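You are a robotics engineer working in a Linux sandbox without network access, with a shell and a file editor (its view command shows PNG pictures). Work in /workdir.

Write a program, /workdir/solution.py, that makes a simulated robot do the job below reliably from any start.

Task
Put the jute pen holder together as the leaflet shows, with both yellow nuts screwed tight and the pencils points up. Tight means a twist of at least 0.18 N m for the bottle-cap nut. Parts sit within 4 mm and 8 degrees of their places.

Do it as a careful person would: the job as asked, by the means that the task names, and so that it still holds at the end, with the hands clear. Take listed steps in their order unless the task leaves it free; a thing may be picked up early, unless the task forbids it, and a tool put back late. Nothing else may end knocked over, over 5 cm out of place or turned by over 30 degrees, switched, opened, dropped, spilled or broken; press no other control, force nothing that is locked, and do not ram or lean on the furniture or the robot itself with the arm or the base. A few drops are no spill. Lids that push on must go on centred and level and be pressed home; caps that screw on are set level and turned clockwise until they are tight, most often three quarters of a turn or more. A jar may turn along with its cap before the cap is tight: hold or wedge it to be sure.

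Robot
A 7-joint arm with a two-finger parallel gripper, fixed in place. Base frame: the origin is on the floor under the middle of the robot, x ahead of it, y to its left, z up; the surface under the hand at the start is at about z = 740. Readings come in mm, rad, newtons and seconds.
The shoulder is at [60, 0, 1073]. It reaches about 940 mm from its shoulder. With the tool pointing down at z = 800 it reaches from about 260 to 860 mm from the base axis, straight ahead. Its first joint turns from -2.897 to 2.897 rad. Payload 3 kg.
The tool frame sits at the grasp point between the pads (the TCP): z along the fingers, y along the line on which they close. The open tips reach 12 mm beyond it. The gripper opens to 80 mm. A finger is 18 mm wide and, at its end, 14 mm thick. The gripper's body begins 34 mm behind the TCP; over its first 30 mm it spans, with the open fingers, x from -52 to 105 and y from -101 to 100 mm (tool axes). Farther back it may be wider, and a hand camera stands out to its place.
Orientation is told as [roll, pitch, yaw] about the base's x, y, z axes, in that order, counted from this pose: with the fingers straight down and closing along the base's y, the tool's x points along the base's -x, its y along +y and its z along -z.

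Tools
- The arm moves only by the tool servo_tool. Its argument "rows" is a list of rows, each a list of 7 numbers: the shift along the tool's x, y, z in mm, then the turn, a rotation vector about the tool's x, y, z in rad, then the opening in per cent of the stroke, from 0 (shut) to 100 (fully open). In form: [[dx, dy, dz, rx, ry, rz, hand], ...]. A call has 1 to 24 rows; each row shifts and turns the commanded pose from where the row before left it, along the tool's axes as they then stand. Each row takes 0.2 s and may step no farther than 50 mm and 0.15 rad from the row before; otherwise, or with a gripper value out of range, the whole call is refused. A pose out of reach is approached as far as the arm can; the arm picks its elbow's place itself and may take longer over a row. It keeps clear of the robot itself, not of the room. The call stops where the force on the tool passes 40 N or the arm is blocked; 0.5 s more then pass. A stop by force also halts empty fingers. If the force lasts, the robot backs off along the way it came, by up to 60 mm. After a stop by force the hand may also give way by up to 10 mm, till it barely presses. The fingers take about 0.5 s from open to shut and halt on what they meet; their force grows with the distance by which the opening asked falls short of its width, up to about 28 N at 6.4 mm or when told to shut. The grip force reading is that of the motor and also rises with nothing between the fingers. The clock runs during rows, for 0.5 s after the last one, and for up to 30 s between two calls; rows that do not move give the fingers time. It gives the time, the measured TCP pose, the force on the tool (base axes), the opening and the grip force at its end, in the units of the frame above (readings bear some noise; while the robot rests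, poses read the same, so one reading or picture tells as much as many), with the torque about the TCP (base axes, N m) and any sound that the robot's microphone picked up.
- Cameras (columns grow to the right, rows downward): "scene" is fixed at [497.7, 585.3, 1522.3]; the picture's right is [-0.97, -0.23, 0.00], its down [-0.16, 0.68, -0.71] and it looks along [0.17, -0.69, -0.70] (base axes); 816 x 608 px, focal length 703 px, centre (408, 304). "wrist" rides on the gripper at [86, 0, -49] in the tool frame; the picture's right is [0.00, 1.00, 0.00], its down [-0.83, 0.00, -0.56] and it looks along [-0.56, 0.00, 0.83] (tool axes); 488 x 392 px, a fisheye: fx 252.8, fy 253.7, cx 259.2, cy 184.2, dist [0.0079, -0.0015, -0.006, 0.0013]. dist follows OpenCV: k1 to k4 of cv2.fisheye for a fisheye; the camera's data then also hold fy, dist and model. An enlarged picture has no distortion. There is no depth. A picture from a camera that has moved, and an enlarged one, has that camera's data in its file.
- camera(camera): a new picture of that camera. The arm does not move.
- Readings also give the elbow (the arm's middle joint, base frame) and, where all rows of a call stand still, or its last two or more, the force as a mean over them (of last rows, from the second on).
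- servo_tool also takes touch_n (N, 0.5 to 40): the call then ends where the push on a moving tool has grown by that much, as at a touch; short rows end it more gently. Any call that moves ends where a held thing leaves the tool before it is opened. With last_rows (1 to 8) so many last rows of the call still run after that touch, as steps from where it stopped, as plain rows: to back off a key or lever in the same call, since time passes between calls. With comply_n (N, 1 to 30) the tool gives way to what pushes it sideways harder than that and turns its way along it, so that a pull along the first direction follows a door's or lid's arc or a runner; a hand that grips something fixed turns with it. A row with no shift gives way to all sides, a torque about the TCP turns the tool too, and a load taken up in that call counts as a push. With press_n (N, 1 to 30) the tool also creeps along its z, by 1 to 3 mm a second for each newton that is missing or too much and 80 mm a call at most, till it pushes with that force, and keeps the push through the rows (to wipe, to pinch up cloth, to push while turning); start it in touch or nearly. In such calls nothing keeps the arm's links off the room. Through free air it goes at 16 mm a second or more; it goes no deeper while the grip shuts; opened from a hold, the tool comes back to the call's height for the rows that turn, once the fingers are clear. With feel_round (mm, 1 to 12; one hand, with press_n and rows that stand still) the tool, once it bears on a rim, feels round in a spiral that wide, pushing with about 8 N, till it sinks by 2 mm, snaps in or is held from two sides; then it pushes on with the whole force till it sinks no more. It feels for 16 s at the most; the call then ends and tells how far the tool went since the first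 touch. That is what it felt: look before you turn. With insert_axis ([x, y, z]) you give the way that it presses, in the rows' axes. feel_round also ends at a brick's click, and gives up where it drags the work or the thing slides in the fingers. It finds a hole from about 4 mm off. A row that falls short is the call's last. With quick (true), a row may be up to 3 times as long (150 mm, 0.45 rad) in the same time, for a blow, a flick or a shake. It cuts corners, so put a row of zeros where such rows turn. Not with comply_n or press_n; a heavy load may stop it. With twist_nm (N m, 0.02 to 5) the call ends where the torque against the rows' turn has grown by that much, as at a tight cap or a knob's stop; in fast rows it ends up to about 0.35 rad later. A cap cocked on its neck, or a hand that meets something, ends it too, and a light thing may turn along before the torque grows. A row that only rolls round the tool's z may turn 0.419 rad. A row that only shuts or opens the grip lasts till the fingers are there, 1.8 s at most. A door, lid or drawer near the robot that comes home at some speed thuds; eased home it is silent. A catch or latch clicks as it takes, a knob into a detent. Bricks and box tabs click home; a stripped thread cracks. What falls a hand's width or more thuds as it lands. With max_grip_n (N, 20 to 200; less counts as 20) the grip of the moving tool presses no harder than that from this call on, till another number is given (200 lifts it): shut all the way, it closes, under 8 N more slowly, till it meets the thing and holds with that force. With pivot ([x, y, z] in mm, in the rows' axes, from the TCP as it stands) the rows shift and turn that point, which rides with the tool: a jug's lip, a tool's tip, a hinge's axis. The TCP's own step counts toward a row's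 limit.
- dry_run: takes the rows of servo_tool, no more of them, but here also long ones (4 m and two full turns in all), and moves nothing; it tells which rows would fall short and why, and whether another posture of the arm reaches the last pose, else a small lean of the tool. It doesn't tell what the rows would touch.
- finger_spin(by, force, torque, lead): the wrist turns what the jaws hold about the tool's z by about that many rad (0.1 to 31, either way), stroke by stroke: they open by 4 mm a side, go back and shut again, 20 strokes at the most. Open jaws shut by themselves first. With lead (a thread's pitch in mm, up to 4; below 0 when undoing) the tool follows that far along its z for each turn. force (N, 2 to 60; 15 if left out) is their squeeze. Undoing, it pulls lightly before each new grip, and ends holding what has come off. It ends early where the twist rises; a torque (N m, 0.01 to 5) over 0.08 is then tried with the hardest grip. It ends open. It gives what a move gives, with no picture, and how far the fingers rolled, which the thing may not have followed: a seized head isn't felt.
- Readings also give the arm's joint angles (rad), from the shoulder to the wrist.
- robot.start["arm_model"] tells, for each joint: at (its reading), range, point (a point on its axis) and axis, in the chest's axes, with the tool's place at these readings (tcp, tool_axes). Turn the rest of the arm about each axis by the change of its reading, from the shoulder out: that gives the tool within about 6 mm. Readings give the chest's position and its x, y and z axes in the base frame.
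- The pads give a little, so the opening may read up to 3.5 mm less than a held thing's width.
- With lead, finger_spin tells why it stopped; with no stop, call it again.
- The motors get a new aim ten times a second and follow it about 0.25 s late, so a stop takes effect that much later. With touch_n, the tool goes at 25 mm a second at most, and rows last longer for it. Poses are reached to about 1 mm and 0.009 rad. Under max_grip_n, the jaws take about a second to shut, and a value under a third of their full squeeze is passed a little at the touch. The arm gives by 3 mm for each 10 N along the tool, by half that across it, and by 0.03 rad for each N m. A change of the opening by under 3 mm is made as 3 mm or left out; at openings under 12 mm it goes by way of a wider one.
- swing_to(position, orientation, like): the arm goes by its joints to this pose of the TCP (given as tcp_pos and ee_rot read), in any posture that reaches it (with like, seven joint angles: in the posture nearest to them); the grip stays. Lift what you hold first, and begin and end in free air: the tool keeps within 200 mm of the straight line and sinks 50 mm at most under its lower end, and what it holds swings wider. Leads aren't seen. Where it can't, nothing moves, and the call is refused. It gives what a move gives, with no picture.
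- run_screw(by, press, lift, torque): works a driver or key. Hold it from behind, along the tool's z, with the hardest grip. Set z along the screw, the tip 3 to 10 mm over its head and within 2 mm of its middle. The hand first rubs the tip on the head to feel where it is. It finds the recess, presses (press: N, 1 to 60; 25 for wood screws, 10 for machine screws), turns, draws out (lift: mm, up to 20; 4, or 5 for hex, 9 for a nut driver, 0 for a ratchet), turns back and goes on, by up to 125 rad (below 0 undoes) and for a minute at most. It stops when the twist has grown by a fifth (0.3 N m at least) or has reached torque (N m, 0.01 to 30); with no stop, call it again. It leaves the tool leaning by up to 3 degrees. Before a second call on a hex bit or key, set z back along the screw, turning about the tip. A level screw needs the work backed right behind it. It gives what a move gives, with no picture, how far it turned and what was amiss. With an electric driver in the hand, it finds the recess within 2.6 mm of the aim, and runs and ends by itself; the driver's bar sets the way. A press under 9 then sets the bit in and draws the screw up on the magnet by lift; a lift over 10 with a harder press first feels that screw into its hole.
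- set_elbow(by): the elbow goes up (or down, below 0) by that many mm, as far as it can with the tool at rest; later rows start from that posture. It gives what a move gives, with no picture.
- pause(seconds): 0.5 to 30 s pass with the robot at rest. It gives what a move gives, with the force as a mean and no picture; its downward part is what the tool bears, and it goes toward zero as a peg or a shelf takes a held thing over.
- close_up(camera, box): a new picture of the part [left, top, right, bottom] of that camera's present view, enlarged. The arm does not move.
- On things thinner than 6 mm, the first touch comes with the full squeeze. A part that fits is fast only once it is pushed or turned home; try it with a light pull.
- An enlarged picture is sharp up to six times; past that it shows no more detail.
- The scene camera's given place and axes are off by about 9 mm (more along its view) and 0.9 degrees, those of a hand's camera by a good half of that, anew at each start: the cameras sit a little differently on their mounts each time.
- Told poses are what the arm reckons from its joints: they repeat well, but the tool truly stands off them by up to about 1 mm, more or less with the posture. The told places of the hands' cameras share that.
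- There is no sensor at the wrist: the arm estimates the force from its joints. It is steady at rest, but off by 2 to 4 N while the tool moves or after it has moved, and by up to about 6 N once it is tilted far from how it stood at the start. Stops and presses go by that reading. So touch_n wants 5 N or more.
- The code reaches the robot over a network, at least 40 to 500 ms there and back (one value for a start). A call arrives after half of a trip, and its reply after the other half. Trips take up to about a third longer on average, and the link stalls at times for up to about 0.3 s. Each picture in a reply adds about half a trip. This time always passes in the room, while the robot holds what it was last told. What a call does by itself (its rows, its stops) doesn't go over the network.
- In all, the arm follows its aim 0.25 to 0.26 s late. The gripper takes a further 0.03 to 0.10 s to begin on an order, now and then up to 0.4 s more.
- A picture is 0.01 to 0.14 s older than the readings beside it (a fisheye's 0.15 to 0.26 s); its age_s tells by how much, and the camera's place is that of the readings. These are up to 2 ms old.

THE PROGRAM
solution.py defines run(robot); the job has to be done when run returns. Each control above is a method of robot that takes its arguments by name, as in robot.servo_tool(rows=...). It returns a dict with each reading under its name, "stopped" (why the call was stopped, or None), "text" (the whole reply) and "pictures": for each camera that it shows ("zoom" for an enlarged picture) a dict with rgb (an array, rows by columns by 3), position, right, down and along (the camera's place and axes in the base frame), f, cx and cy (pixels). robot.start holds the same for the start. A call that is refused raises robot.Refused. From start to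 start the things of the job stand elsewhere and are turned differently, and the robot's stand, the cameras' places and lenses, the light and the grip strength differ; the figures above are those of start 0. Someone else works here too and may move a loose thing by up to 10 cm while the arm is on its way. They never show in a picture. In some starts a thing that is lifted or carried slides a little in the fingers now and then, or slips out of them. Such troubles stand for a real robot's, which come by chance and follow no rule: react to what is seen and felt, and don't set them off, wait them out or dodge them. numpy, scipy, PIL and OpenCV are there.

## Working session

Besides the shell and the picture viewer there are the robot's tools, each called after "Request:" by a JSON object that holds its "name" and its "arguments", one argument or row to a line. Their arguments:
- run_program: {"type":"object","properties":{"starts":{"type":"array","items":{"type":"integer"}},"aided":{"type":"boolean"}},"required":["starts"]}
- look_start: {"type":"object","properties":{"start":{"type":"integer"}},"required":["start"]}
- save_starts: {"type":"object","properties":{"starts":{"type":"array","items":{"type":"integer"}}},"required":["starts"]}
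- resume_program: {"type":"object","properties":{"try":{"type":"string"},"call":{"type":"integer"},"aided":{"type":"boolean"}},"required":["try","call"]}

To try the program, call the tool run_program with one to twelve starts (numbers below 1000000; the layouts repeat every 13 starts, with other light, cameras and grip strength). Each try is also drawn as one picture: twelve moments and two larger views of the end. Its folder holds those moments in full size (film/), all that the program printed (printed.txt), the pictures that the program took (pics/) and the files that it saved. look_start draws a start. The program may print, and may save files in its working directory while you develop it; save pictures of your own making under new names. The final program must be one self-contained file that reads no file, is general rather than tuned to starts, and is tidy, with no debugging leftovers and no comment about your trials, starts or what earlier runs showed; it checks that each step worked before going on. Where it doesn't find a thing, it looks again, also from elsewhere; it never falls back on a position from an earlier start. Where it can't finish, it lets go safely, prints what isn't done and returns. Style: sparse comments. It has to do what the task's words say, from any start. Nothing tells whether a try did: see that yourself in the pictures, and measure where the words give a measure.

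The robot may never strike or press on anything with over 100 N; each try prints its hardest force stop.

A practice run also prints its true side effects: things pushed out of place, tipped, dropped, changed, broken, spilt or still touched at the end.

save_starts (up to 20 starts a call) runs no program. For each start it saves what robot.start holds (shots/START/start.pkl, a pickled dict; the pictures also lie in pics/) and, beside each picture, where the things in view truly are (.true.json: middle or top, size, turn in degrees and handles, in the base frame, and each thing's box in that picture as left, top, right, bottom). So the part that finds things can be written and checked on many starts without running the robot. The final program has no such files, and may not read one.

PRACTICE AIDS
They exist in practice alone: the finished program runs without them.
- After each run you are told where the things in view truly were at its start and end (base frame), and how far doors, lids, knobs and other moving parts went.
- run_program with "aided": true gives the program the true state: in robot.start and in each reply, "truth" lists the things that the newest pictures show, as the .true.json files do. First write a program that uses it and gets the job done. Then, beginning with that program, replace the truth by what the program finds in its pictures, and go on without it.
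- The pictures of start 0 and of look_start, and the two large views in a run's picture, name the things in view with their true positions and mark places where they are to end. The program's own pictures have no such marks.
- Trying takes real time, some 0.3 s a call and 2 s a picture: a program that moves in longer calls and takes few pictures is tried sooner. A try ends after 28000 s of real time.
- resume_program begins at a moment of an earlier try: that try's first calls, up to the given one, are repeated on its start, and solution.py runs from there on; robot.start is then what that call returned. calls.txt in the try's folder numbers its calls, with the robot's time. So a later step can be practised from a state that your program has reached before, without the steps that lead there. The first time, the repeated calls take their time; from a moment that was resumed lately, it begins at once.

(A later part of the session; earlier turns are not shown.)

```bash
cd /workdir && ls -la . src v runs | head -120 && cat src/a_core.py src/b_view.py src/c_solid.py
```

```text
.:
total 88
drwxr-xr-x  8 agent agent  4096 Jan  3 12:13 .
drwxr-xr-x 22 root  root   4096 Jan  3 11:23 ..
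-rw-r--r--  1 agent agent  2730 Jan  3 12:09 dev.py
-rw-r--r--  1 agent agent  1485 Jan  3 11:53 exp0.py
-rw-r--r--  1 agent agent  3008 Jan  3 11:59 exp1.py
-rw-r--r--  1 agent agent  1850 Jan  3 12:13 exp2.py
-rw-r--r--  1 agent agent   628 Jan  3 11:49 mont.py
drwxr-xr-x  2 agent agent  4096 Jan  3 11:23 pics
drwxr-xr-x 12 agent agent  4096 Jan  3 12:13 runs
drwxr-xr-x 35 agent agent  4096 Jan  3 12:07 shots
-rw-r--r--  1 agent agent 30060 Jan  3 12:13 solution.py
drwxr-xr-x  2 agent agent  4096 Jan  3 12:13 src
drwxr-xr-x  3 agent agent  4096 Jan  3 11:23 start0
-rw-r--r--  1 agent agent  1255 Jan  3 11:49 tab.py
drwxr-xr-x  2 agent agent  4096 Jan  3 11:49 v

runs:
total 48
drwxr-xr-x 12 agent agent 4096 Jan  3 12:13 .
drwxr-xr-x  8 agent agent 4096 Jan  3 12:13 ..
drwxr-xr-x  4 agent agent 4096 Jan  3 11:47 002_start0
drwxr-xr-x  4 agent agent 4096 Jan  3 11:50 003_start0
drwxr-xr-x  4 agent agent 4096 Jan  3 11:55 004_start0
drwxr-xr-x  4 agent agent 4096 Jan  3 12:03 005_start0
drwxr-xr-x  4 agent agent 4096 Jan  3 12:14 007_start13
drwxr-xr-x  4 agent agent 4096 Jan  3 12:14 007_start14
drwxr-xr-x  4 agent agent 4096 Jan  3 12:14 007_start15
drwxr-xr-x  4 agent agent 4096 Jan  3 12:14 007_start16
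drwxr-xr-x  4 agent agent 4096 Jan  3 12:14 007_start17
drwxr-xr-x  4 agent agent 4096 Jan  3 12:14 007_start18

src:
total 52
drwxr-xr-x 2 agent agent 4096 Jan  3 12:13 .
drwxr-xr-x 8 agent agent 4096 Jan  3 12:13 ..
-rw-r--r-- 1 agent agent 4294 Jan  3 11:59 a_core.py
-rw-r--r-- 1 agent agent 1984 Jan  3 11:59 b_view.py
-rw-r--r-- 1 agent agent 4939 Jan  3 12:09 c_solid.py
-rw-r--r-- 1 agent agent 3452 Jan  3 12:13 d_parts.py
-rw-r--r-- 1 agent agent 9323 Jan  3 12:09 e_fit.py
-rw-r--r-- 1 agent agent 4218 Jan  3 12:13 f_arm.py

v:
total 9984
drwxr-xr-x 2 agent agent    4096 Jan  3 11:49 .
drwxr-xr-x 8 agent agent    4096 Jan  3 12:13 ..
-rw-r--r-- 1 agent agent 2339913 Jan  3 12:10 a.png
-rw-r--r-- 1 agent agent 1751843 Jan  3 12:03 b.png
-rw-r--r-- 1 agent agent 3082336 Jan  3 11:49 c.png
-rw-r--r-- 1 agent agent 3034432 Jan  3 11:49 d.png
"""Assembles the jute pen holder: cans, reels, yoke, nuts, bangles, dividers, pencils."""
import itertools

import cv2
import numpy as np
from scipy import ndimage
from scipy.spatial.transform import Rotation

EX, EY, EZ = np.eye(3)
DOWN = np.diag([-1.0, 1.0, -1.0])
DEG = np.pi / 180


class Failure(Exception):
    """A step could not be done."""


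# ---------------------------------------------------------------- geometry

def unit(v):
    v = np.asarray(v, float)
    return v / np.maximum(np.linalg.norm(v, axis=-1, keepdims=True), 1e-12)


def wrap(angle):
    return (angle + np.pi) % (2 * np.pi) - np.pi


def rot(vector):
    x, y, z = vector
    angle = (x * x + y * y + z * z) ** 0.5
    if angle < 1e-12:
        return np.eye(3)
    k = np.array([[0, -z, y], [z, 0, -x], [-y, x, 0]]) / angle
    return np.eye(3) + np.sin(angle) * k + (1 - np.cos(angle)) * (k @ k)


def rotvec(matrix):
    return Rotation.from_matrix(matrix).as_rotvec()


class Pose:
    def __init__(self, p=(0, 0, 0), R=None):
        self.p = np.array(p, float)
        self.R = np.eye(3) if R is None else np.array(R, float)

    def __mul__(self, other):
        return Pose(self.p + self.R @ other.p, self.R @ other.R)

    def __call__(self, points):
        return np.asarray(points, float) @ self.R.T + self.p

    def inv(self):
        return Pose(-self.R.T @ self.p, self.R.T)

    def moved(self, shift):
        return Pose(self.p + shift, self.R)

    def up(self, height):
        return self.moved(EZ * height)

    def turned(self, angle, about):
        turn = rot(EZ * angle)
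        return Pose(about + turn @ (self.p - about), turn @ self.R)

    def nudged(self, d):
        return self * Pose(d[:3], rot(d[3:6]))

    @property
    def yaw(self):
        return np.arctan2(self.R[1, 0], self.R[0, 0])

    @property
    def lean(self):
        return np.arccos(np.clip(abs(self.R[2, 2]), 0, 1))


def flat(x, y, z, yaw=0.0):
    return Pose((x, y, z), rot(EZ * yaw))


def tool_axes(yaw, tilt=0.0, roll=0.0):
    """Fingers down; a positive tilt lowers the camera's side."""
    return rot(EZ * yaw) @ rot(-EY * tilt) @ rot(EX * roll) @ DOWN


def reading_pose(reading):
    return Pose(reading["tcp_pos"], Rotation.from_euler("xyz", reading["ee_rot"]).as_matrix() @ DOWN)


# ---------------------------------------------------------------- kinematics

class Kinematics:
    def __init__(self, start):
        model = start["arm_model"]
        chest = Pose(start["chest position"], np.array(start["chest axes"]).T)
        self.at = np.array(model["at"])
        self.range = np.array(model["range"])
        self.points = chest(model["point"])
        self.axes = unit(np.array(model["axis"]) @ chest.R.T)
        self.tool = reading_pose(start)
        self.shoulder = self.points[0]

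    def forward(self, q):
        """The tool's pose and each joint's point and axis."""
        R, t = np.eye(3), np.zeros(3)
        points, axes = np.empty((7, 3)), np.empty((7, 3))
        for i in range(7):
            points[i], axes[i] = R @ self.points[i] + t, R @ self.axes[i]
            turn = rot(self.axes[i] * (q[i] - self.at[i]))
            t = t + R @ (self.points[i] - turn @ self.points[i])
            R = R @ turn
        return Pose(t, R) * self.tool, points, axes

    def solve(self, goal, q, margin=0.04, steps=40):
        """Joint angles near q that reach the goal, or None."""
        q = np.array(q, float)
        low, high = self.range[:, 0] + margin, self.range[:, 1] - margin
        for _ in range(steps):
            pose, points, axes = self.forward(q)
            error = np.r_[(goal.p - pose.p) / 300, rotvec(goal.R @ pose.R.T)]
            if np.abs(error).max() < 1e-3:
                return q
            jacobian = np.vstack([np.cross(axes, pose.p - points).T / 300, axes.T])
            free = np.ones(7, bool)
            for _ in range(3):
                part = jacobian * free
                step = part.T @ np.linalg.solve(part @ part.T + 1e-3 * np.eye(6), error)
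                stuck = ((q <= low) & (step < 0)) | ((q >= high) & (step > 0))
                if not stuck.any():
                    break
                free &= ~stuck
            q = np.clip(q + step * min(1, 0.4 / max(np.abs(step).max(), 1e-9)), low, high)
        return None


# ---------------------------------------------------------------- pictures

class View:
    """A picture, the camera's told pose and, for the wrist camera, the tool's pose."""

    def __init__(self, picture, mount=None, width=None):
        self.rgb = np.asarray(picture["rgb"])[..., :3].astype(np.float32)
        u, _, vt = np.linalg.svd(np.array([picture["right"], picture["down"], picture["along"]]).T)
        self.told = Pose(picture["position"], u @ vt)
        self.camera = self.told
        self.tool = self.told * mount.inv() if mount else None
        self.width = width
        self.f = np.array([picture["f"], picture.get("fy", picture["f"])])
        self.centre = np.array([picture["cx"], picture["cy"]])
        self.dist = picture.get("dist") if picture.get("model") == "fisheye" else None

    def pixels(self, local):
        """Pixel coordinates of points given in the camera's axes."""
        if self.dist is None:
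            xy = local[..., :2] / np.maximum(local[..., 2:], 1e-3)
        else:
            r = np.maximum(np.linalg.norm(local[..., :2], axis=-1, keepdims=True), 1e-9)
            t = np.arctan2(r, local[..., 2:])
            xy = local[..., :2] / r * t * np.polyval([*self.dist[::-1], 1], t * t)
        return xy * self.f + self.centre - 0.5

    def project(self, points, camera=None):
        camera = camera or self.camera
        return self.pixels((np.asarray(points, float) - camera.p) @ camera.R)

    def inside(self, uv, border=1):
        h, w = self.rgb.shape[:2]
        u, v = uv[..., 0], uv[..., 1]
        return (u >= border) & (v >= border) & (u <= w - 1 - border) & (v <= h - 1 - border)

    def sample(self, uv, image=None):
        image = self.rgb if image is None else image
        grid = np.clip(uv, -1e4, 1e4).astype(np.float32).reshape(-1, uv.shape[-2], 2)
        out = cv2.remap(image, grid, None, cv2.INTER_LINEAR, borderMode=cv2.BORDER_REPLICATE)
        return out.reshape(uv.shape[:-1] + image.shape[2:])


# ---------------------------------------------------------------- solids

class Solid:
    """A box or an upright cylinder of one paint, perhaps with holes."""

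    def __init__(self, round_, pose, half, paint, holes=()):
        self.round, self.pose, self.half = round_, pose, np.array(half, float)
        self.paint, self.holes = paint, holes

    def span(self, origin, rays):
        """Where rays enter and leave it."""
        o, d = (origin - self.pose.p) @ self.pose.R, rays @ self.pose.R
        d = np.where(np.abs(d) < 1e-9, 1e-9, d)
        a, b = (-self.half - o) / d, (self.half - o) / d
        enter, leave = np.minimum(a, b).max(1), np.maximum(a, b).min(1)
        if self.round:
            dd = (d[:, :2] ** 2).sum(1)
            middle = -(d[:, :2] @ o[:2]) / dd
            square = middle ** 2 - (o[:2] @ o[:2] - self.half[0] ** 2) / dd
            root = np.sqrt(np.maximum(square, 0))
            enter = np.where(square > 0, np.maximum(enter, middle - root), np.inf)
            leave = np.minimum(leave, middle + root)
        return enter, leave

    def hit(self, origin, rays):
        """Depth and paint of what rays meet first."""
        enter, leave = self.span(origin, rays)
        paint = np.full(len(rays), self.paint, "U8")
        for hole in self.holes:
            a, b = hole.span(origin, rays)
            through = (a <= enter + 1e-3) & (b > enter)
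            enter = np.where(through, b + 1e-3, enter)
            paint[through] = hole.paint
        return np.where((enter < leave) & (enter > 0), enter, np.inf), paint

    def edges(self, eye, step):
        """Points and tangents along its rims and outlines."""
        lines = []
        points, tangents = [], []
        if self.round:
            r, _, h = self.half
            angles = np.linspace(0, 2 * np.pi, max(16, int(2 * np.pi * r / step)), endpoint=False)
            c, s = np.cos(angles), np.sin(angles)
            for z in (-h, h):
                points.append(np.column_stack([r * c, r * s, np.full(len(c), z)]))
                tangents.append(np.column_stack([-s, c, 0 * c]))
            e = (eye - self.pose.p) @ self.pose.R
            away = np.hypot(e[0], e[1])
            if away > r:
                for side in (-1, 1):
                    angle = np.arctan2(e[1], e[0]) + side * np.arccos(r / away)
                    lines.append((np.array([r * np.cos(angle), r * np.sin(angle), 0]), 2))
        else:
            for axis in range(3):
                for signs in itertools.product((-1, 1), repeat=2):
                    lines.append((np.insert(signs, axis, 0) * self.half, axis))
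        for middle, axis in lines:
            n = max(1, int(2 * self.half[axis] / step))
            along = ((np.arange(n) + 0.5) / n * 2 - 1) * self.half[axis]
            points.append(middle + np.outer(along, np.eye(3)[axis]))
            tangents.append(np.tile(np.eye(3)[axis], (n, 1)))
        return self.pose(np.vstack(points)), np.vstack(tangents) @ self.pose.R.T

    def distance(self, points):
        q = np.abs((points - self.pose.p) @ self.pose.R)
        if self.round:
            q = np.stack([np.hypot(q[..., 0], q[..., 1]), q[..., 2]], -1) - self.half[1:]
        else:
            q = q - self.half
        distance = np.linalg.norm(np.maximum(q, 0), axis=-1) + np.minimum(q.max(-1), 0)
        for hole in self.holes:
            if hole.half[0] > 15:
                q = (points - hole.pose.p) @ hole.pose.R
                distance = np.maximum(distance, hole.half[0] - np.hypot(q[..., 0], q[..., 1]))
        return distance


def box(xs, ys, zs, paint="", holes=()):
    limits = np.array([xs, ys, zs], float)
    return Solid(False, Pose(limits.mean(1)), np.abs(limits[:, 1] - limits[:, 0]) / 2, paint, holes)


def disc(radius, zs, paint="", at=(0, 0), holes=()):
    return Solid(True, Pose((*at, np.mean(zs))), (radius, radius, (zs[1] - zs[0]) / 2), paint, holes)


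def tube(outer, inner, zs, paint, at=(0, 0), lining=None):
    return disc(outer, zs, paint, at, [disc(inner, zs, lining or paint, at)])


class Thing:
    def __init__(self, kind, solids, pose):
        self.kind, self.solids, self.pose = kind, solids, pose

    def at(self, pose):
        return Thing(self.kind, self.solids, pose)

    def distance(self, points):
        local = self.pose.inv()(points)
        return np.min([solid.distance(local) for solid in self.solids], 0)


def cast(things, eye, rays):
    """Depth, paint and owner of what each ray meets first."""
    depth = np.full(len(rays), np.inf)
    paint = np.full(len(rays), "", "U8")
    owner = np.full(len(rays), -1)
    for i, thing in enumerate(things):
        origin, local = thing.pose.inv()(eye), rays @ thing.pose.R
        for solid in thing.solids:
            d, p = solid.hit(origin, local)
            nearer = d < depth
            depth[nearer], paint[nearer], owner[nearer] = d[nearer], p[nearer], i
    return depth, paint, owner
```

```bash
cd /workdir && cat src/d_parts.py src/e_fit.py src/f_arm.py
```

```text
# ---------------------------------------------------------------- the kit and the hand (mm)

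SIDES = (-1, 1)
SLAB, BLOCK_TOP, COLLAR_TOP, STUD_TOP = 17, 45, 29, 66
ROW, CAN_X, STUD_X, HOLE_Y, HOLE_X = 16, 33, 105, -41, 42
TALL, SHORT, REEL, YOKE, NUT, BANGLE, DIVIDER, EARS, PENCIL = 117, 70, 34, 5, 15, 12, 56, 16, 135


def can(height):
    return [disc(24.9, (1.5, height - 0.8), "twine", holes=[disc(21.1, (2, height - 0.8), "copper")])]


def divider(paint, slot_up):
    thick, middle, top = (-1.9, 1.9), DIVIDER / 2, DIVIDER
    solids = [box((s * 2.5, s * 19.7), thick, (0, top - EARS), paint) for s in SIDES]
    solids += [box((s * 2.5, s * 25), thick, (top - EARS, top), paint) for s in SIDES]
    return solids + [box((-2.6, 2.6), thick, (0, middle) if slot_up else (middle, top), paint)]


def pencil(paint):
    """Its z runs from the butt to the point."""
    return [disc(3.5, (0, 116.5), paint), disc(2.9, (116.5, 123)), disc(1.8, (123, 129)),
            disc(0.7, (129, PENCIL))]


SHAPES = {
    "base": [
        box((-124.9, 124.9), (-54.9, 54.9), (2.3, SLAB), "marble"),
        box((-61.9, 61.9), (HOLE_Y - 11, HOLE_Y + 11), (SLAB, BLOCK_TOP - 0.4), "block",
            [disc(4.3, (SLAB + 2, BLOCK_TOP - 0.4), "hole", (i * HOLE_X, HOLE_Y)) for i in (-1, 0, 1)]),
        *(tube(29.2, 26.4, (SLAB, COLLAR_TOP - 0.9), "brass", (s * CAN_X, ROW)) for s in SIDES),
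        *(disc(2.95, (SLAB, STUD_TOP - 1.2), "steel", (s * STUD_X, ROW)) for s in SIDES)],
    "tall can": can(TALL),
    "short can": can(SHORT),
    "reel": [disc(13.4, (0.3, 2.6), "beech"), disc(12.55, (2.6, REEL - 2.8), "thread"),
             disc(13.4, (REEL - 2.8, REEL - 0.5), "beech", holes=[disc(3.6, (0, REEL - 0.5), "hole")])],
    "yoke": [box((-66, 66), (-34.1, 34.1), (0.8, 4.2), "teal",
                 [disc(26.35, (0.8, 4.2), "teal", (s * CAN_X, 0)) for s in SIDES]),
             *(box((s * 66, s * 121.5), (-16.1, 16.1), (0.8, 4.2), "teal",
                   [disc(4.1, (0.8, 4.2), "teal", (s * STUD_X, 0))]) for s in SIDES)],
    "nut": [disc(14.85, (0, NUT - 1.3), "yellow")],
    "red bangle": [tube(29.85, 26.3, (0.9, BANGLE - 1.1), "red")],
    "green bangle": [tube(29.85, 26.3, (0.9, BANGLE - 1.1), "green")],
    "orange divider": divider("orange", True),
    "blue divider": divider("blue", False),
    **{paint + " pencil": pencil(paint) for paint in ("red", "yellow", "blue")},
}


def part(kind, pose):
    return Thing(kind, SHAPES[kind], pose)


def fingers(opening, painted=False):
    pad, side = ("pad", "finger") if painted else ("", "")
    solids = []
    for s in SIDES:
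        y = opening / 2
        solids += [box((-8.5, 8.5), (s * y, s * (y + 9.8)), (-5, 11), pad),
                   box((-8.5, 8.5), (s * (y + 9.8), s * (y + 14.8)), (-5, 11), side),
                   box((-10.5, 10.5), (s * (y + 8), s * (y + 20)), (-16, -4.5)),
                   box((-11, 11), (s * (y + 10), s * (y + 26)), (-36, -16))]
    return solids


def hand_body():
    camera = Solid(False, Pose((87, 0, -64), rot(EY * -34 * DEG)), (13, 13, 13), "")
    stalk = Solid(False, Pose((54, 0, -82), rot(EY * -24 * DEG)), (28, 6, 6), "")
    return [box((-20, 20), (-101, 101), (-50, -34)), box((-25, 25), (-103, 101), (-80, -50)),
            box((-31, 31), (-104, 101), (-112, -80)), box((-52, -28), (-17, 17), (-85, -44)),
            camera, stalk, disc(45, (-175, -108)), box((-22, 22), (-100, 96), (-152, -112))]


HAND = hand_body()


# ---------------------------------------------------------------- fitting outlines

# hue and its tolerance in degrees, least and most saturation
PAINTS = {
    "teal": (175, 28, 0.25, 1.0),
    "green": (120, 35, 0.25, 1.0),
    "red": (0, 13, 0.50, 1.0),
    "yellow": (49, 12, 0.50, 1.0),
    "orange": (22, 12, 0.70, 1.0),
    "blue": (225, 30, 0.25, 1.0),
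    "brass": (43, 12, 0.42, 1.0),
    "block": (14, 11, 0.36, 0.80),
    "copper": (18, 22, 0.78, 1.0),
    "beech": (35, 12, 0.30, 0.75),
    "twine": (28, 14, 0.15, 0.62),
    "marble": (50, 180, 0.0, 0.28),
    "thread": (35, 180, 0.0, 0.30),
    "steel": (35, 180, 0.0, 0.28),
    "finger": (35, 180, 0.0, 0.25),
}
DARK = ("hole", "pad")
CLOSE_TO_WOOD = ("beech", "twine")


def soft(x):
    return 0.5 + 0.5 * np.tanh(x)


def likeness(rgb, paint):
    hue, tolerance, least, most = PAINTS[paint]
    hsv = cv2.cvtColor(np.ascontiguousarray(rgb, np.float32), cv2.COLOR_RGB2HSV)
    off = np.abs((hsv[..., 0] - hue + 180) % 360 - 180)
    like = soft((tolerance - off) / 3) if tolerance < 180 else np.ones_like(off)
    if least > 0:
        like = like * soft((hsv[..., 1] - least) / 0.06)
    if most < 1:
        like = like * soft((most - hsv[..., 1]) / 0.06)
    return like


def side_score(paint, near, far, far_known):
    """How well colours on the two sides of an edge fit a paint on the near side."""
    if paint in DARK:
        return soft(np.log((far.sum(-1) + 20) / (near.sum(-1) + 20)) / 0.15 - 1)
    if paint not in PAINTS:
        return np.ones(near.shape[:-1])
    score = 0.05 + 0.95 * likeness(near, paint)
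    if not far_known and paint not in CLOSE_TO_WOOD:
        score = score * (1 - 0.8 * likeness(far, paint))
    return score


class Outline:
    """Points where a thing's paint meets another in one view."""

    def __init__(self, view, camera, thing, others=(), step=2.0):
        self.view = view
        eye = thing.pose.inv()(camera.p)
        shapes = [s for solid in thing.solids if solid.paint for s in (solid, *solid.holes)]
        found = [shape.edges(eye, step) for shape in shapes]
        self.shape = np.concatenate([np.full(len(p), i) for i, (p, _) in enumerate(found)])
        self.points, tangents = (np.vstack(column) for column in zip(*found))
        self.across = unit(np.cross(tangents, self.points - eye))
        uv = view.project(thing.pose(self.points), camera)
        ahead = (thing.pose(self.points) - camera.p) @ camera.R[:, 2] > 10
        tangents = tangents[self.keep(view.inside(uv, 6) & ahead)]

        world, across = thing.pose(self.points), self.across @ thing.pose.R.T
        reach = np.linalg.norm(world - camera.p, axis=1)
        offsets = np.array([-1.0, -0.04, 0.04, 1.0])
        rays = unit(world + offsets[:, None, None] * across - camera.p).reshape(-1, 3)
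        depth, paint, owner = (a.reshape(4, -1) for a in cast([thing, *others], camera.p, rays))
        mine = (owner[1:3] == 0) & (np.abs(depth[1:3] - reach) < 2.5)
        clean = (paint[0] == paint[1]) & (paint[2] == paint[3]) & (paint[1] != paint[2])
        covered = ((owner > 0) & (depth < reach - 2.5)).any(0)
        painted = (mine & (paint[1:3] != "")).any(0)
        self.paints = paint[1:3].T
        tangents = tangents[self.keep(painted & clean & ~covered)]

        self.uv = view.project(thing.pose(self.points), camera)
        self.along = unit(view.project(thing.pose(self.points + 0.1 * tangents), camera) - self.uv)
        outward = (view.project(thing.pose(self.points + 0.1 * self.across), camera) - self.uv) * 10
        self.normal = self.along[:, ::-1] * (1, -1)
        self.scale = (outward * self.normal).sum(1)
        self.normal *= np.sign(self.scale)[:, None]
        self.scale = np.abs(self.scale)

    def keep(self, mask):
        for name in ("points", "across", "shape", "paints"):
            if hasattr(self, name):
                setattr(self, name, getattr(self, name)[mask])
        return mask

    def scan(self, reach, taps):
        """Scores each place within reach (mm) across the outline as the edge."""
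        self.pitch = np.maximum(reach * self.scale / taps, 0.7)
        self.taps = taps
        offsets = np.arange(-taps - 3, taps + 4) * self.pitch[:, None]
        line = self.uv[:, None] + offsets[..., None] * self.normal[:, None]
        spread = np.maximum(0.3 * self.scale, 1)[:, None, None] * self.along[:, None]
        colour = np.mean([self.view.sample(line + k * spread) for k in (-1, -0.5, 0, 0.5, 1)], 0)
        slope = ndimage.gaussian_filter1d(colour, 1.1, axis=1, order=1)[:, 3:-3]
        self.slope = np.linalg.norm(slope, axis=-1)
        contrast = self.slope / (colour[:, 3:-3].mean(-1) + 25)
        self.score = contrast / (contrast + 0.04) * self.view.inside(line[:, 3:-3])
        sides = colour[:, :-6], colour[:, 6:]
        for side in (0, 1):
            for paint in set(self.paints[:, side]):
                for known in (True, False):
                    rows = (self.paints[:, side] == paint) & ((self.paints[:, 1 - side] != "") == known)
                    if rows.any():
                        self.score[rows] *= side_score(paint, sides[side][rows], sides[1 - side][rows], known)

    def match(self, expected, width):
        """Takes the best edge near each expected offset (pixels)."""
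        rows = np.arange(len(self.uv))
        slope = self.slope
        peak = np.zeros(slope.shape, bool)
        peak[:, 1:-1] = (slope[:, 1:-1] >= slope[:, :-2]) & (slope[:, 1:-1] > slope[:, 2:])
        offsets = np.arange(-self.taps, self.taps + 1) * self.pitch[:, None]
        width = np.maximum(width * self.scale, 1.5 * self.pitch)[:, None]
        value = peak * self.score * np.exp(-0.5 * ((offsets - expected[:, None]) / width) ** 2)
        best = np.clip(value.argmax(1), 1, 2 * self.taps - 1)
        a, b, c = (slope[rows, best + k] for k in (-1, 0, 1))
        fine = np.clip(0.5 * (a - c) / np.minimum(a - 2 * b + c, -1e-6), -0.5, 0.5)
        self.offset = offsets[rows, best] + fine * self.pitch
        self.weight = self.score[rows, best] * (value[rows, best] > 0.03)

    def shift(self, camera, pose):
        return ((self.view.project(pose(self.points), camera) - self.uv) * self.normal).sum(1)


class Sight:
    """A thing in a view; place(x) gives the camera's and the thing's pose for parameters x."""

    def __init__(self, view, thing, place, others=(), step=2.0):
        self.view, self.thing, self.place, self.others, self.step = view, thing, place, others, step

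    def outline(self, x):
        camera, pose = self.place(x)
        outline = Outline(self.view, camera, self.thing.at(pose), self.others, self.step)
        nudges = np.eye(len(x)) * 1e-4
        outline.jacobian = np.column_stack([outline.shift(*self.place(x + d)) / 1e-4 for d in nudges])
        return outline


def fit(sights, sigma, trials=None, reaches=(2.5, 1.0), x=None):
    """Parameters that lay the outlines on the pictures' edges, and the share of them that fits."""
    sigma = np.asarray(sigma, float)
    x = np.zeros(len(sigma)) if x is None else np.array(x, float)
    if trials is not None:
        total = np.zeros(len(trials))
        for o in (sight.outline(x) for sight in sights):
            if len(o.uv):
                shifts = trials @ o.jacobian.T
                o.scan(np.percentile(np.abs(shifts / o.scale).max(0), 80) + 1, 30)
                score = ndimage.maximum_filter1d(o.score, 3, axis=1)
                index = np.rint(shifts / o.pitch).astype(int) + o.taps
                valid = (index >= 0) & (index <= 2 * o.taps)
                total += (score[np.arange(len(o.uv)), np.clip(index, 0, 2 * o.taps)] * valid).sum(1)
        x = x + trials[total.argmax()]
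    share = 0.0
    for reach in reaches:
        outlines = [o for o in (sight.outline(x) for sight in sights) if len(o.uv)]
        if sum(len(o.uv) for o in outlines) < 10:
            return x, 0.0
        for o in outlines:
            o.scan(reach, 14)
        scale = np.concatenate([o.scale for o in outlines])
        jacobian = np.vstack([o.jacobian for o in outlines]) / scale[:, None]
        step = np.zeros(len(x))
        for width in reach * np.array([0.7, 0.4, 0.25]):
            for o in outlines:
                o.match(o.jacobian @ step, width)
            offset = np.concatenate([o.offset for o in outlines]) / scale
            weight = np.concatenate([o.weight for o in outlines])
            noise = np.hypot(0.5 * width, 0.4 / scale)
            for _ in range(4):
                error = offset - jacobian @ step
                w = weight / (1 + (error / noise) ** 2) ** 2 / (2 * noise) ** 2
                normal = (jacobian.T * w) @ jacobian + np.diag(sigma ** -2)
                step = np.linalg.solve(normal, jacobian.T @ (w * offset) - x / sigma ** 2)
        x = x + step
        error = offset - jacobian @ step
        share = np.mean((weight > 0.12) & (np.abs(error) < np.hypot(0.4, 0.8 / scale)))
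    return x, float(share)


def grid(size, **axes):
    """Trial parameters: for each index ('i0', ...) a pair of reach and spacing."""
    ranges = [np.zeros(1)] * size
    for name, (reach, spacing) in axes.items():
        n = int(round(reach / spacing))
        ranges[int(name[1:])] = np.arange(-n, n + 1) * spacing
    return np.array(list(itertools.product(*ranges)))


# ---------------------------------------------------------------- arm and cameras

class Arm:
    def __init__(self, robot):
        self.robot, self.reading = robot, robot.start
        self.kin = Kinematics(robot.start)
        self.aim = self.pose
        self.opening = 80.0

    @property
    def pose(self):
        return reading_pose(self.reading)

    @property
    def joints(self):
        return np.array(self.reading["joint angles"])

    @property
    def width(self):
        return self.reading["grip_width"]

    def rows(self, poses, step, turn):
        rows, last = [], self.aim
        for pose in poses:
            spin = rotvec(last.R.T @ pose.R)
            n = int(np.ceil(max(np.linalg.norm(pose.p - last.p) / step, np.linalg.norm(spin) / turn, 1e-9)))
            for i in range(n):
                shift = (pose.p - last.p) / n @ last.R @ rot(spin * i / n)
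                rows.append([*map(float, shift), *map(float, spin / n), self.opening / 0.8])
            last = pose
        return rows

    def send(self, rows, **guard):
        for i in range(0, len(rows), 24):
            self.reading = self.robot.servo_tool(rows=rows[i:i + 24], **guard)
            if self.reading["stopped"]:
                return False
        return True

    def still(self, count):
        return [[0, 0, 0, 0, 0, 0, self.opening / 0.8]] * count

    def move(self, *poses, step=40, turn=0.14, rest=2, free=True, **guard):
        """Straight through the poses. A free move ends in the air, where the reading shows the aim."""
        done = self.send(self.rows(poses, step, turn) + self.still(rest), **guard)
        self.aim = self.pose if free or not done else poses[-1]
        return done

    def grip(self, opening, rows=4):
        self.opening = float(np.clip(opening, 0, 80))
        self.send(self.still(rows))

    def swing(self, pose, joints):
        angles = Rotation.from_matrix(pose.R @ DOWN).as_euler("xyz")
        try:
            self.reading = self.robot.swing_to(position=pose.p.tolist(), orientation=angles.tolist(),
                                               like=[float(q) for q in joints])
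        except self.robot.Refused:
            return False
        self.send(self.still(1))
        self.aim = self.pose
        return True


class Eyes:
    """Takes pictures and corrects them for the wrist camera's mounting and colour cast."""

    def __init__(self, arm):
        self.arm, self.robot = arm, arm.robot
        self.lens = View(self.robot.start["pictures"]["wrist"])
        self.mount = arm.pose.inv() * self.lens.told
        self.mounts = []
        self.correction = np.zeros(6)
        self.gains = np.ones(3, np.float32)

    def camera(self, tool):
        return (tool * self.mount).nudged(self.correction)

    def correct(self, view):
        view.tool = view.told * self.mount.inv()
        view.camera = view.told.nudged(self.correction)
        return view

    def wrist(self, picture):
        view = View(picture, self.mount, self.arm.width)
        view.rgb *= self.gains
        self.mounts.append(self.arm.pose.inv() * view.told)
        return self.correct(view)

    def wide(self):
        return self.wrist(self.robot.camera(camera="wrist")["pictures"]["wrist"])

    def zoom(self, points, margin):
        """A close-up of these points and of margin (mm) round them; None if they are out of sight."""
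        camera = self.camera(self.arm.pose)
        around = np.vstack([camera.R.T[:2], -camera.R.T[:2]]) * margin
        uv = self.lens.project((np.reshape(points, (-1, 1, 3)) + around).reshape(-1, 3), camera)
        size = self.lens.rgb.shape[1::-1]
        low, high = np.clip(uv.min(0), 0, size), np.clip(uv.max(0), 0, size)
        if (high - low).min() < 12:
            return None
        reply = self.robot.close_up(camera="wrist", box=[float(v) for v in (*low, *high)])
        return self.wrist(reply["pictures"]["zoom"])

    def looking_at(self, point, axes, distance, above=0.0):
        """The tool's pose that shows the point from that far, so much above the picture's middle."""
        camera = self.camera(Pose(R=axes))
        return Pose(point - distance * camera.R @ rot(EX * above) @ EZ - camera.p, axes)
```

```bash
cd /workdir && cat dev.py exp2.py tab.py mont.py
```

```text
import pickle, sys, glob, json
sys.path.insert(0,'/workdir')
from mont import mont
for f in sorted(glob.glob('/workdir/src/[a-x]_*.py')): exec(compile(open(f).read(),f,'exec'))
def bgr(v): return np.ascontiguousarray(np.clip(v.rgb if hasattr(v,'rgb') else v,0,255).astype(np.uint8)[...,::-1])
def start(s): return pickle.load(open(f'/workdir/shots/{s}/start.pkl','rb'))
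def mount_of(st): return reading_pose(st).inv()*View(st['pictures']['wrist']).told
np.set_printoptions(precision=3,suppress=True,linewidth=170)
def draw(view,camera,thing,others=(),im=None,step=2.0):
    im=bgr(view) if im is None else im
    o=Outline(view,camera,thing,others,step)
    if len(o.uv):
        o.scan(1.0,14); o.match(np.zeros(len(o.uv)),0.4)
        for uv,w,of,s in zip(o.uv,o.weight,o.offset,o.scale):
            ok=w>0.12 and abs(of/s)<np.hypot(.4,.8/s)
            cv2.circle(im,(int(round(uv[0]*16)),int(round(uv[1]*16))),20,(255,80,0) if ok else (255,0,255),-1,cv2.LINE_AA,4)
    return im
from scipy.optimize import least_squares
def shapes(sol): return [s for solid in sol if solid.paint for s in (solid,*solid.holes)]
def dimfit(items,p0,sig,reaches=(3,1.5,1,0.7),step=1.5):
    """items: (view, f(p)->(camera,thing,others))"""
    keys=[k for k in p0 if sig.get(k,sig.get('*',0))>0]; p=dict(p0); S=np.array([sig.get(k,sig.get('*')) for k in keys]); x0=np.array([p0[k] for k in keys],float); x=x0.copy()
    def P(x): return {**p0,**dict(zip(keys,x))}
    for reach in reaches:
        J=[];r=[];w=[]
        for v,f in items:
            c,t,oth=f(P(x)); o=Outline(v,c,t,oth,step)
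            if not len(o.uv): continue
            o.scan(reach,14); o.match(np.zeros(len(o.uv)),reach*.5)
            sh=shapes(t.solids); U=np.zeros_like(o.points)
            for i,s in enumerate(sh): m=o.shape==i; U[m]=s.pose.inv()(o.points[m])/s.half
            cols=[]
            for d in np.eye(len(x))*1e-4:
                c2,t2,_=f(P(x+d)); Q=np.zeros_like(U)
                for i,s in enumerate(shapes(t2.solids)): m=o.shape==i; Q[m]=s.pose(U[m]*s.half)
                cols.append(((v.project(t2.pose(Q),c2)-o.uv)*o.normal).sum(1)/1e-4/o.scale)
            J.append(np.column_stack(cols)); r.append(o.offset/o.scale); w.append(o.weight)
        J=np.vstack(J); r=np.concatenate(r); w=np.concatenate(w); d=np.zeros(len(x))
        for n in (reach*.6,reach*.4,reach*.3,reach*.3,reach*.3):
            e=r-J@d; W=w/(1+(e/n)**2)**2/(2*n)**2
            d=np.linalg.solve((J.T*W)@J+np.diag(S**-2.),J.T@(W*r)-(x-x0)/S**2)
        x=x+d; e=r-J@d
    print('n',len(r),'med err',np.median(np.abs(e[w>.12])),'inl',np.mean((w>.12)&(np.abs(e)<.4)))
    return P(x)
def show(p): print({k:round(float(v),4 if abs(v)<.1 else 2) for k,v in p.items()})

import pickle
def run(robot):
    arm=Arm(robot); eyes=Eyes(arm); log=[]
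    tr={t['name']:t for t in robot.start['truth']}
    def keep(tag,v):
        log.append((tag,v.rgb.astype(np.uint8),v.told.p,v.told.R,v.f,v.centre,v.dist,{k:x for k,x in arm.reading.items() if k not in('pictures','truth')}))
    Y=np.array(tr['plywood yoke']['centre']); b=tr['marble pen holder base']; B=flat(*b['centre'][:2],740,b['yaw']*DEG)
    S=arm.kin.shoulder; az=np.arctan2(Y[1]-S[1],Y[0]-S[0])
    def go(G):
        a=np.arctan2(G.p[1]-S[1],G.p[0]-S[0])
        q=arm.kin.solve(G,[a,0,0,2.1,0,1.0,np.clip(wrap(a-(G*Pose(R=DOWN)).yaw+.78)-.78,-3.6,2)])
        if q is None: print('no ik',G.p); return False
        q0=arm.joints; n=int(np.abs(q-q0).max()/0.11)+1
        arm.move(*[arm.kin.forward(q0+(q-q0)*i/n)[0] for i in range(1,n)],G,step=49,turn=.149)
        print(np.round(G.p),'err',np.round(arm.pose.p-G.p,1),np.round(arm.joints-q,2),arm.reading['stopped'],arm.reading['clock'])
        if np.abs(arm.joints-q).max()>.3:
            ok=arm.swing(G,q); print(' swing',ok,np.round(arm.pose.p-G.p,1),np.round(arm.joints-q,2),arm.reading['clock'])
        return True
    for r,da in ((450,-10),(430,-40),(620,-18),(620,12),(450,18)):
        a=az+da*DEG; R=tool_axes(a,-20*DEG); c=eyes.camera(Pose(R=R))
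        if go(Pose(np.array([S[0]+r*np.cos(a),S[1]+r*np.sin(a),1120])-c.p,R)): keep('wide',eyes.wide())
    a=np.arctan2(B.p[1]-S[1],B.p[0]-S[0])
    for yaw,tilt,dist in ((0,-20,270),(0,18,250),(-70,0,240),(70,0,240),(160,0,240)):
        if go(eyes.looking_at(B((0,0,25)),tool_axes(a+yaw*DEG,tilt*DEG),dist,8*DEG)):
            for u in (-65,65): keep('base',eyes.zoom(B((u,0,25)),80))
    for w in (80,30):
        arm.grip(w)
        for s in SIDES: keep('finger',eyes.zoom(arm.pose((0,s*(w/2+7),2)),17))
    pickle.dump(log,open('log.pkl','wb'))
import json, pickle, numpy as np, sys
for s in range(13):
    st=pickle.load(open(f'shots/{s}/start.pkl','rb'))
    T={}
    for c in ('scene','wrist'):
        for t in json.load(open(f'shots/{s}/pics/000_{c}.true.json'))['things']:
            T[(t['name'],tuple(t['centre']))]=t
    b=[t for t in T.values() if 'marble' in t['name']][0]
    a=np.radians(b['yaw']); R=np.array([[np.cos(a),np.sin(a)],[-np.sin(a),np.cos(a)]])
    sc=st['pictures']['scene']; w=st['pictures']['wrist']
    print(s,'tcp',st['tcp_pos'],st['ee_rot'],'chest',st['chest position'],'base',b['centre'],b['yaw'],'scene',np.round(sc['position']),sc['f'],sc['rgb'].shape, 'wrist',np.round(np.array(w['position'])-st['tcp_pos'],1),w['along'],w['f'],w['rgb'].shape,w.get('model'))
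    print('   q',st['joint angles'], 'robot in holder frame', np.round(R@(-np.array(b['centre'][:2]))))
    out=[]
    for t in T.values():
        if t is b: continue
        p=R@(np.array(t['centre'][:2])-b['centre'][:2])
        n=''.join(x[0] for x in t['name'].split())
        out.append(f"{n}({p[0]:.0f},{p[1]:.0f}|r{np.hypot(t['centre'][0]-60,t['centre'][1]):.0f}" + (f"|{(t['yaw']-b['yaw']+180)%360-180:.0f})" if n in('py','od','bd','rcp','ycp','bcp') else ')'))
    print('   ',' '.join(out))
import sys, cv2, numpy as np
def mont(files, out, cols=2, scale=1.0):
    ims=[cv2.imread(f) if isinstance(f,str) else f for f in files]
    h=max(i.shape[0] for i in ims); w=max(i.shape[1] for i in ims)
    rows=(len(ims)+cols-1)//cols
    M=np.zeros((rows*h,cols*w,3),np.uint8)
    for k,i in enumerate(ims):
        M[(k//cols)*h:(k//cols)*h+i.shape[0],(k%cols)*w:(k%cols)*w+i.shape[1]]=i
    if scale!=1: M=cv2.resize(M,None,fx=scale,fy=scale,interpolation=cv2.INTER_AREA if scale<1 else cv2.INTER_CUBIC)
    cv2.imwrite(out,M)
if __name__=="__main__":
    mont(sys.argv[4:],sys.argv[1],int(sys.argv[2]),float(sys.argv[3]))
```

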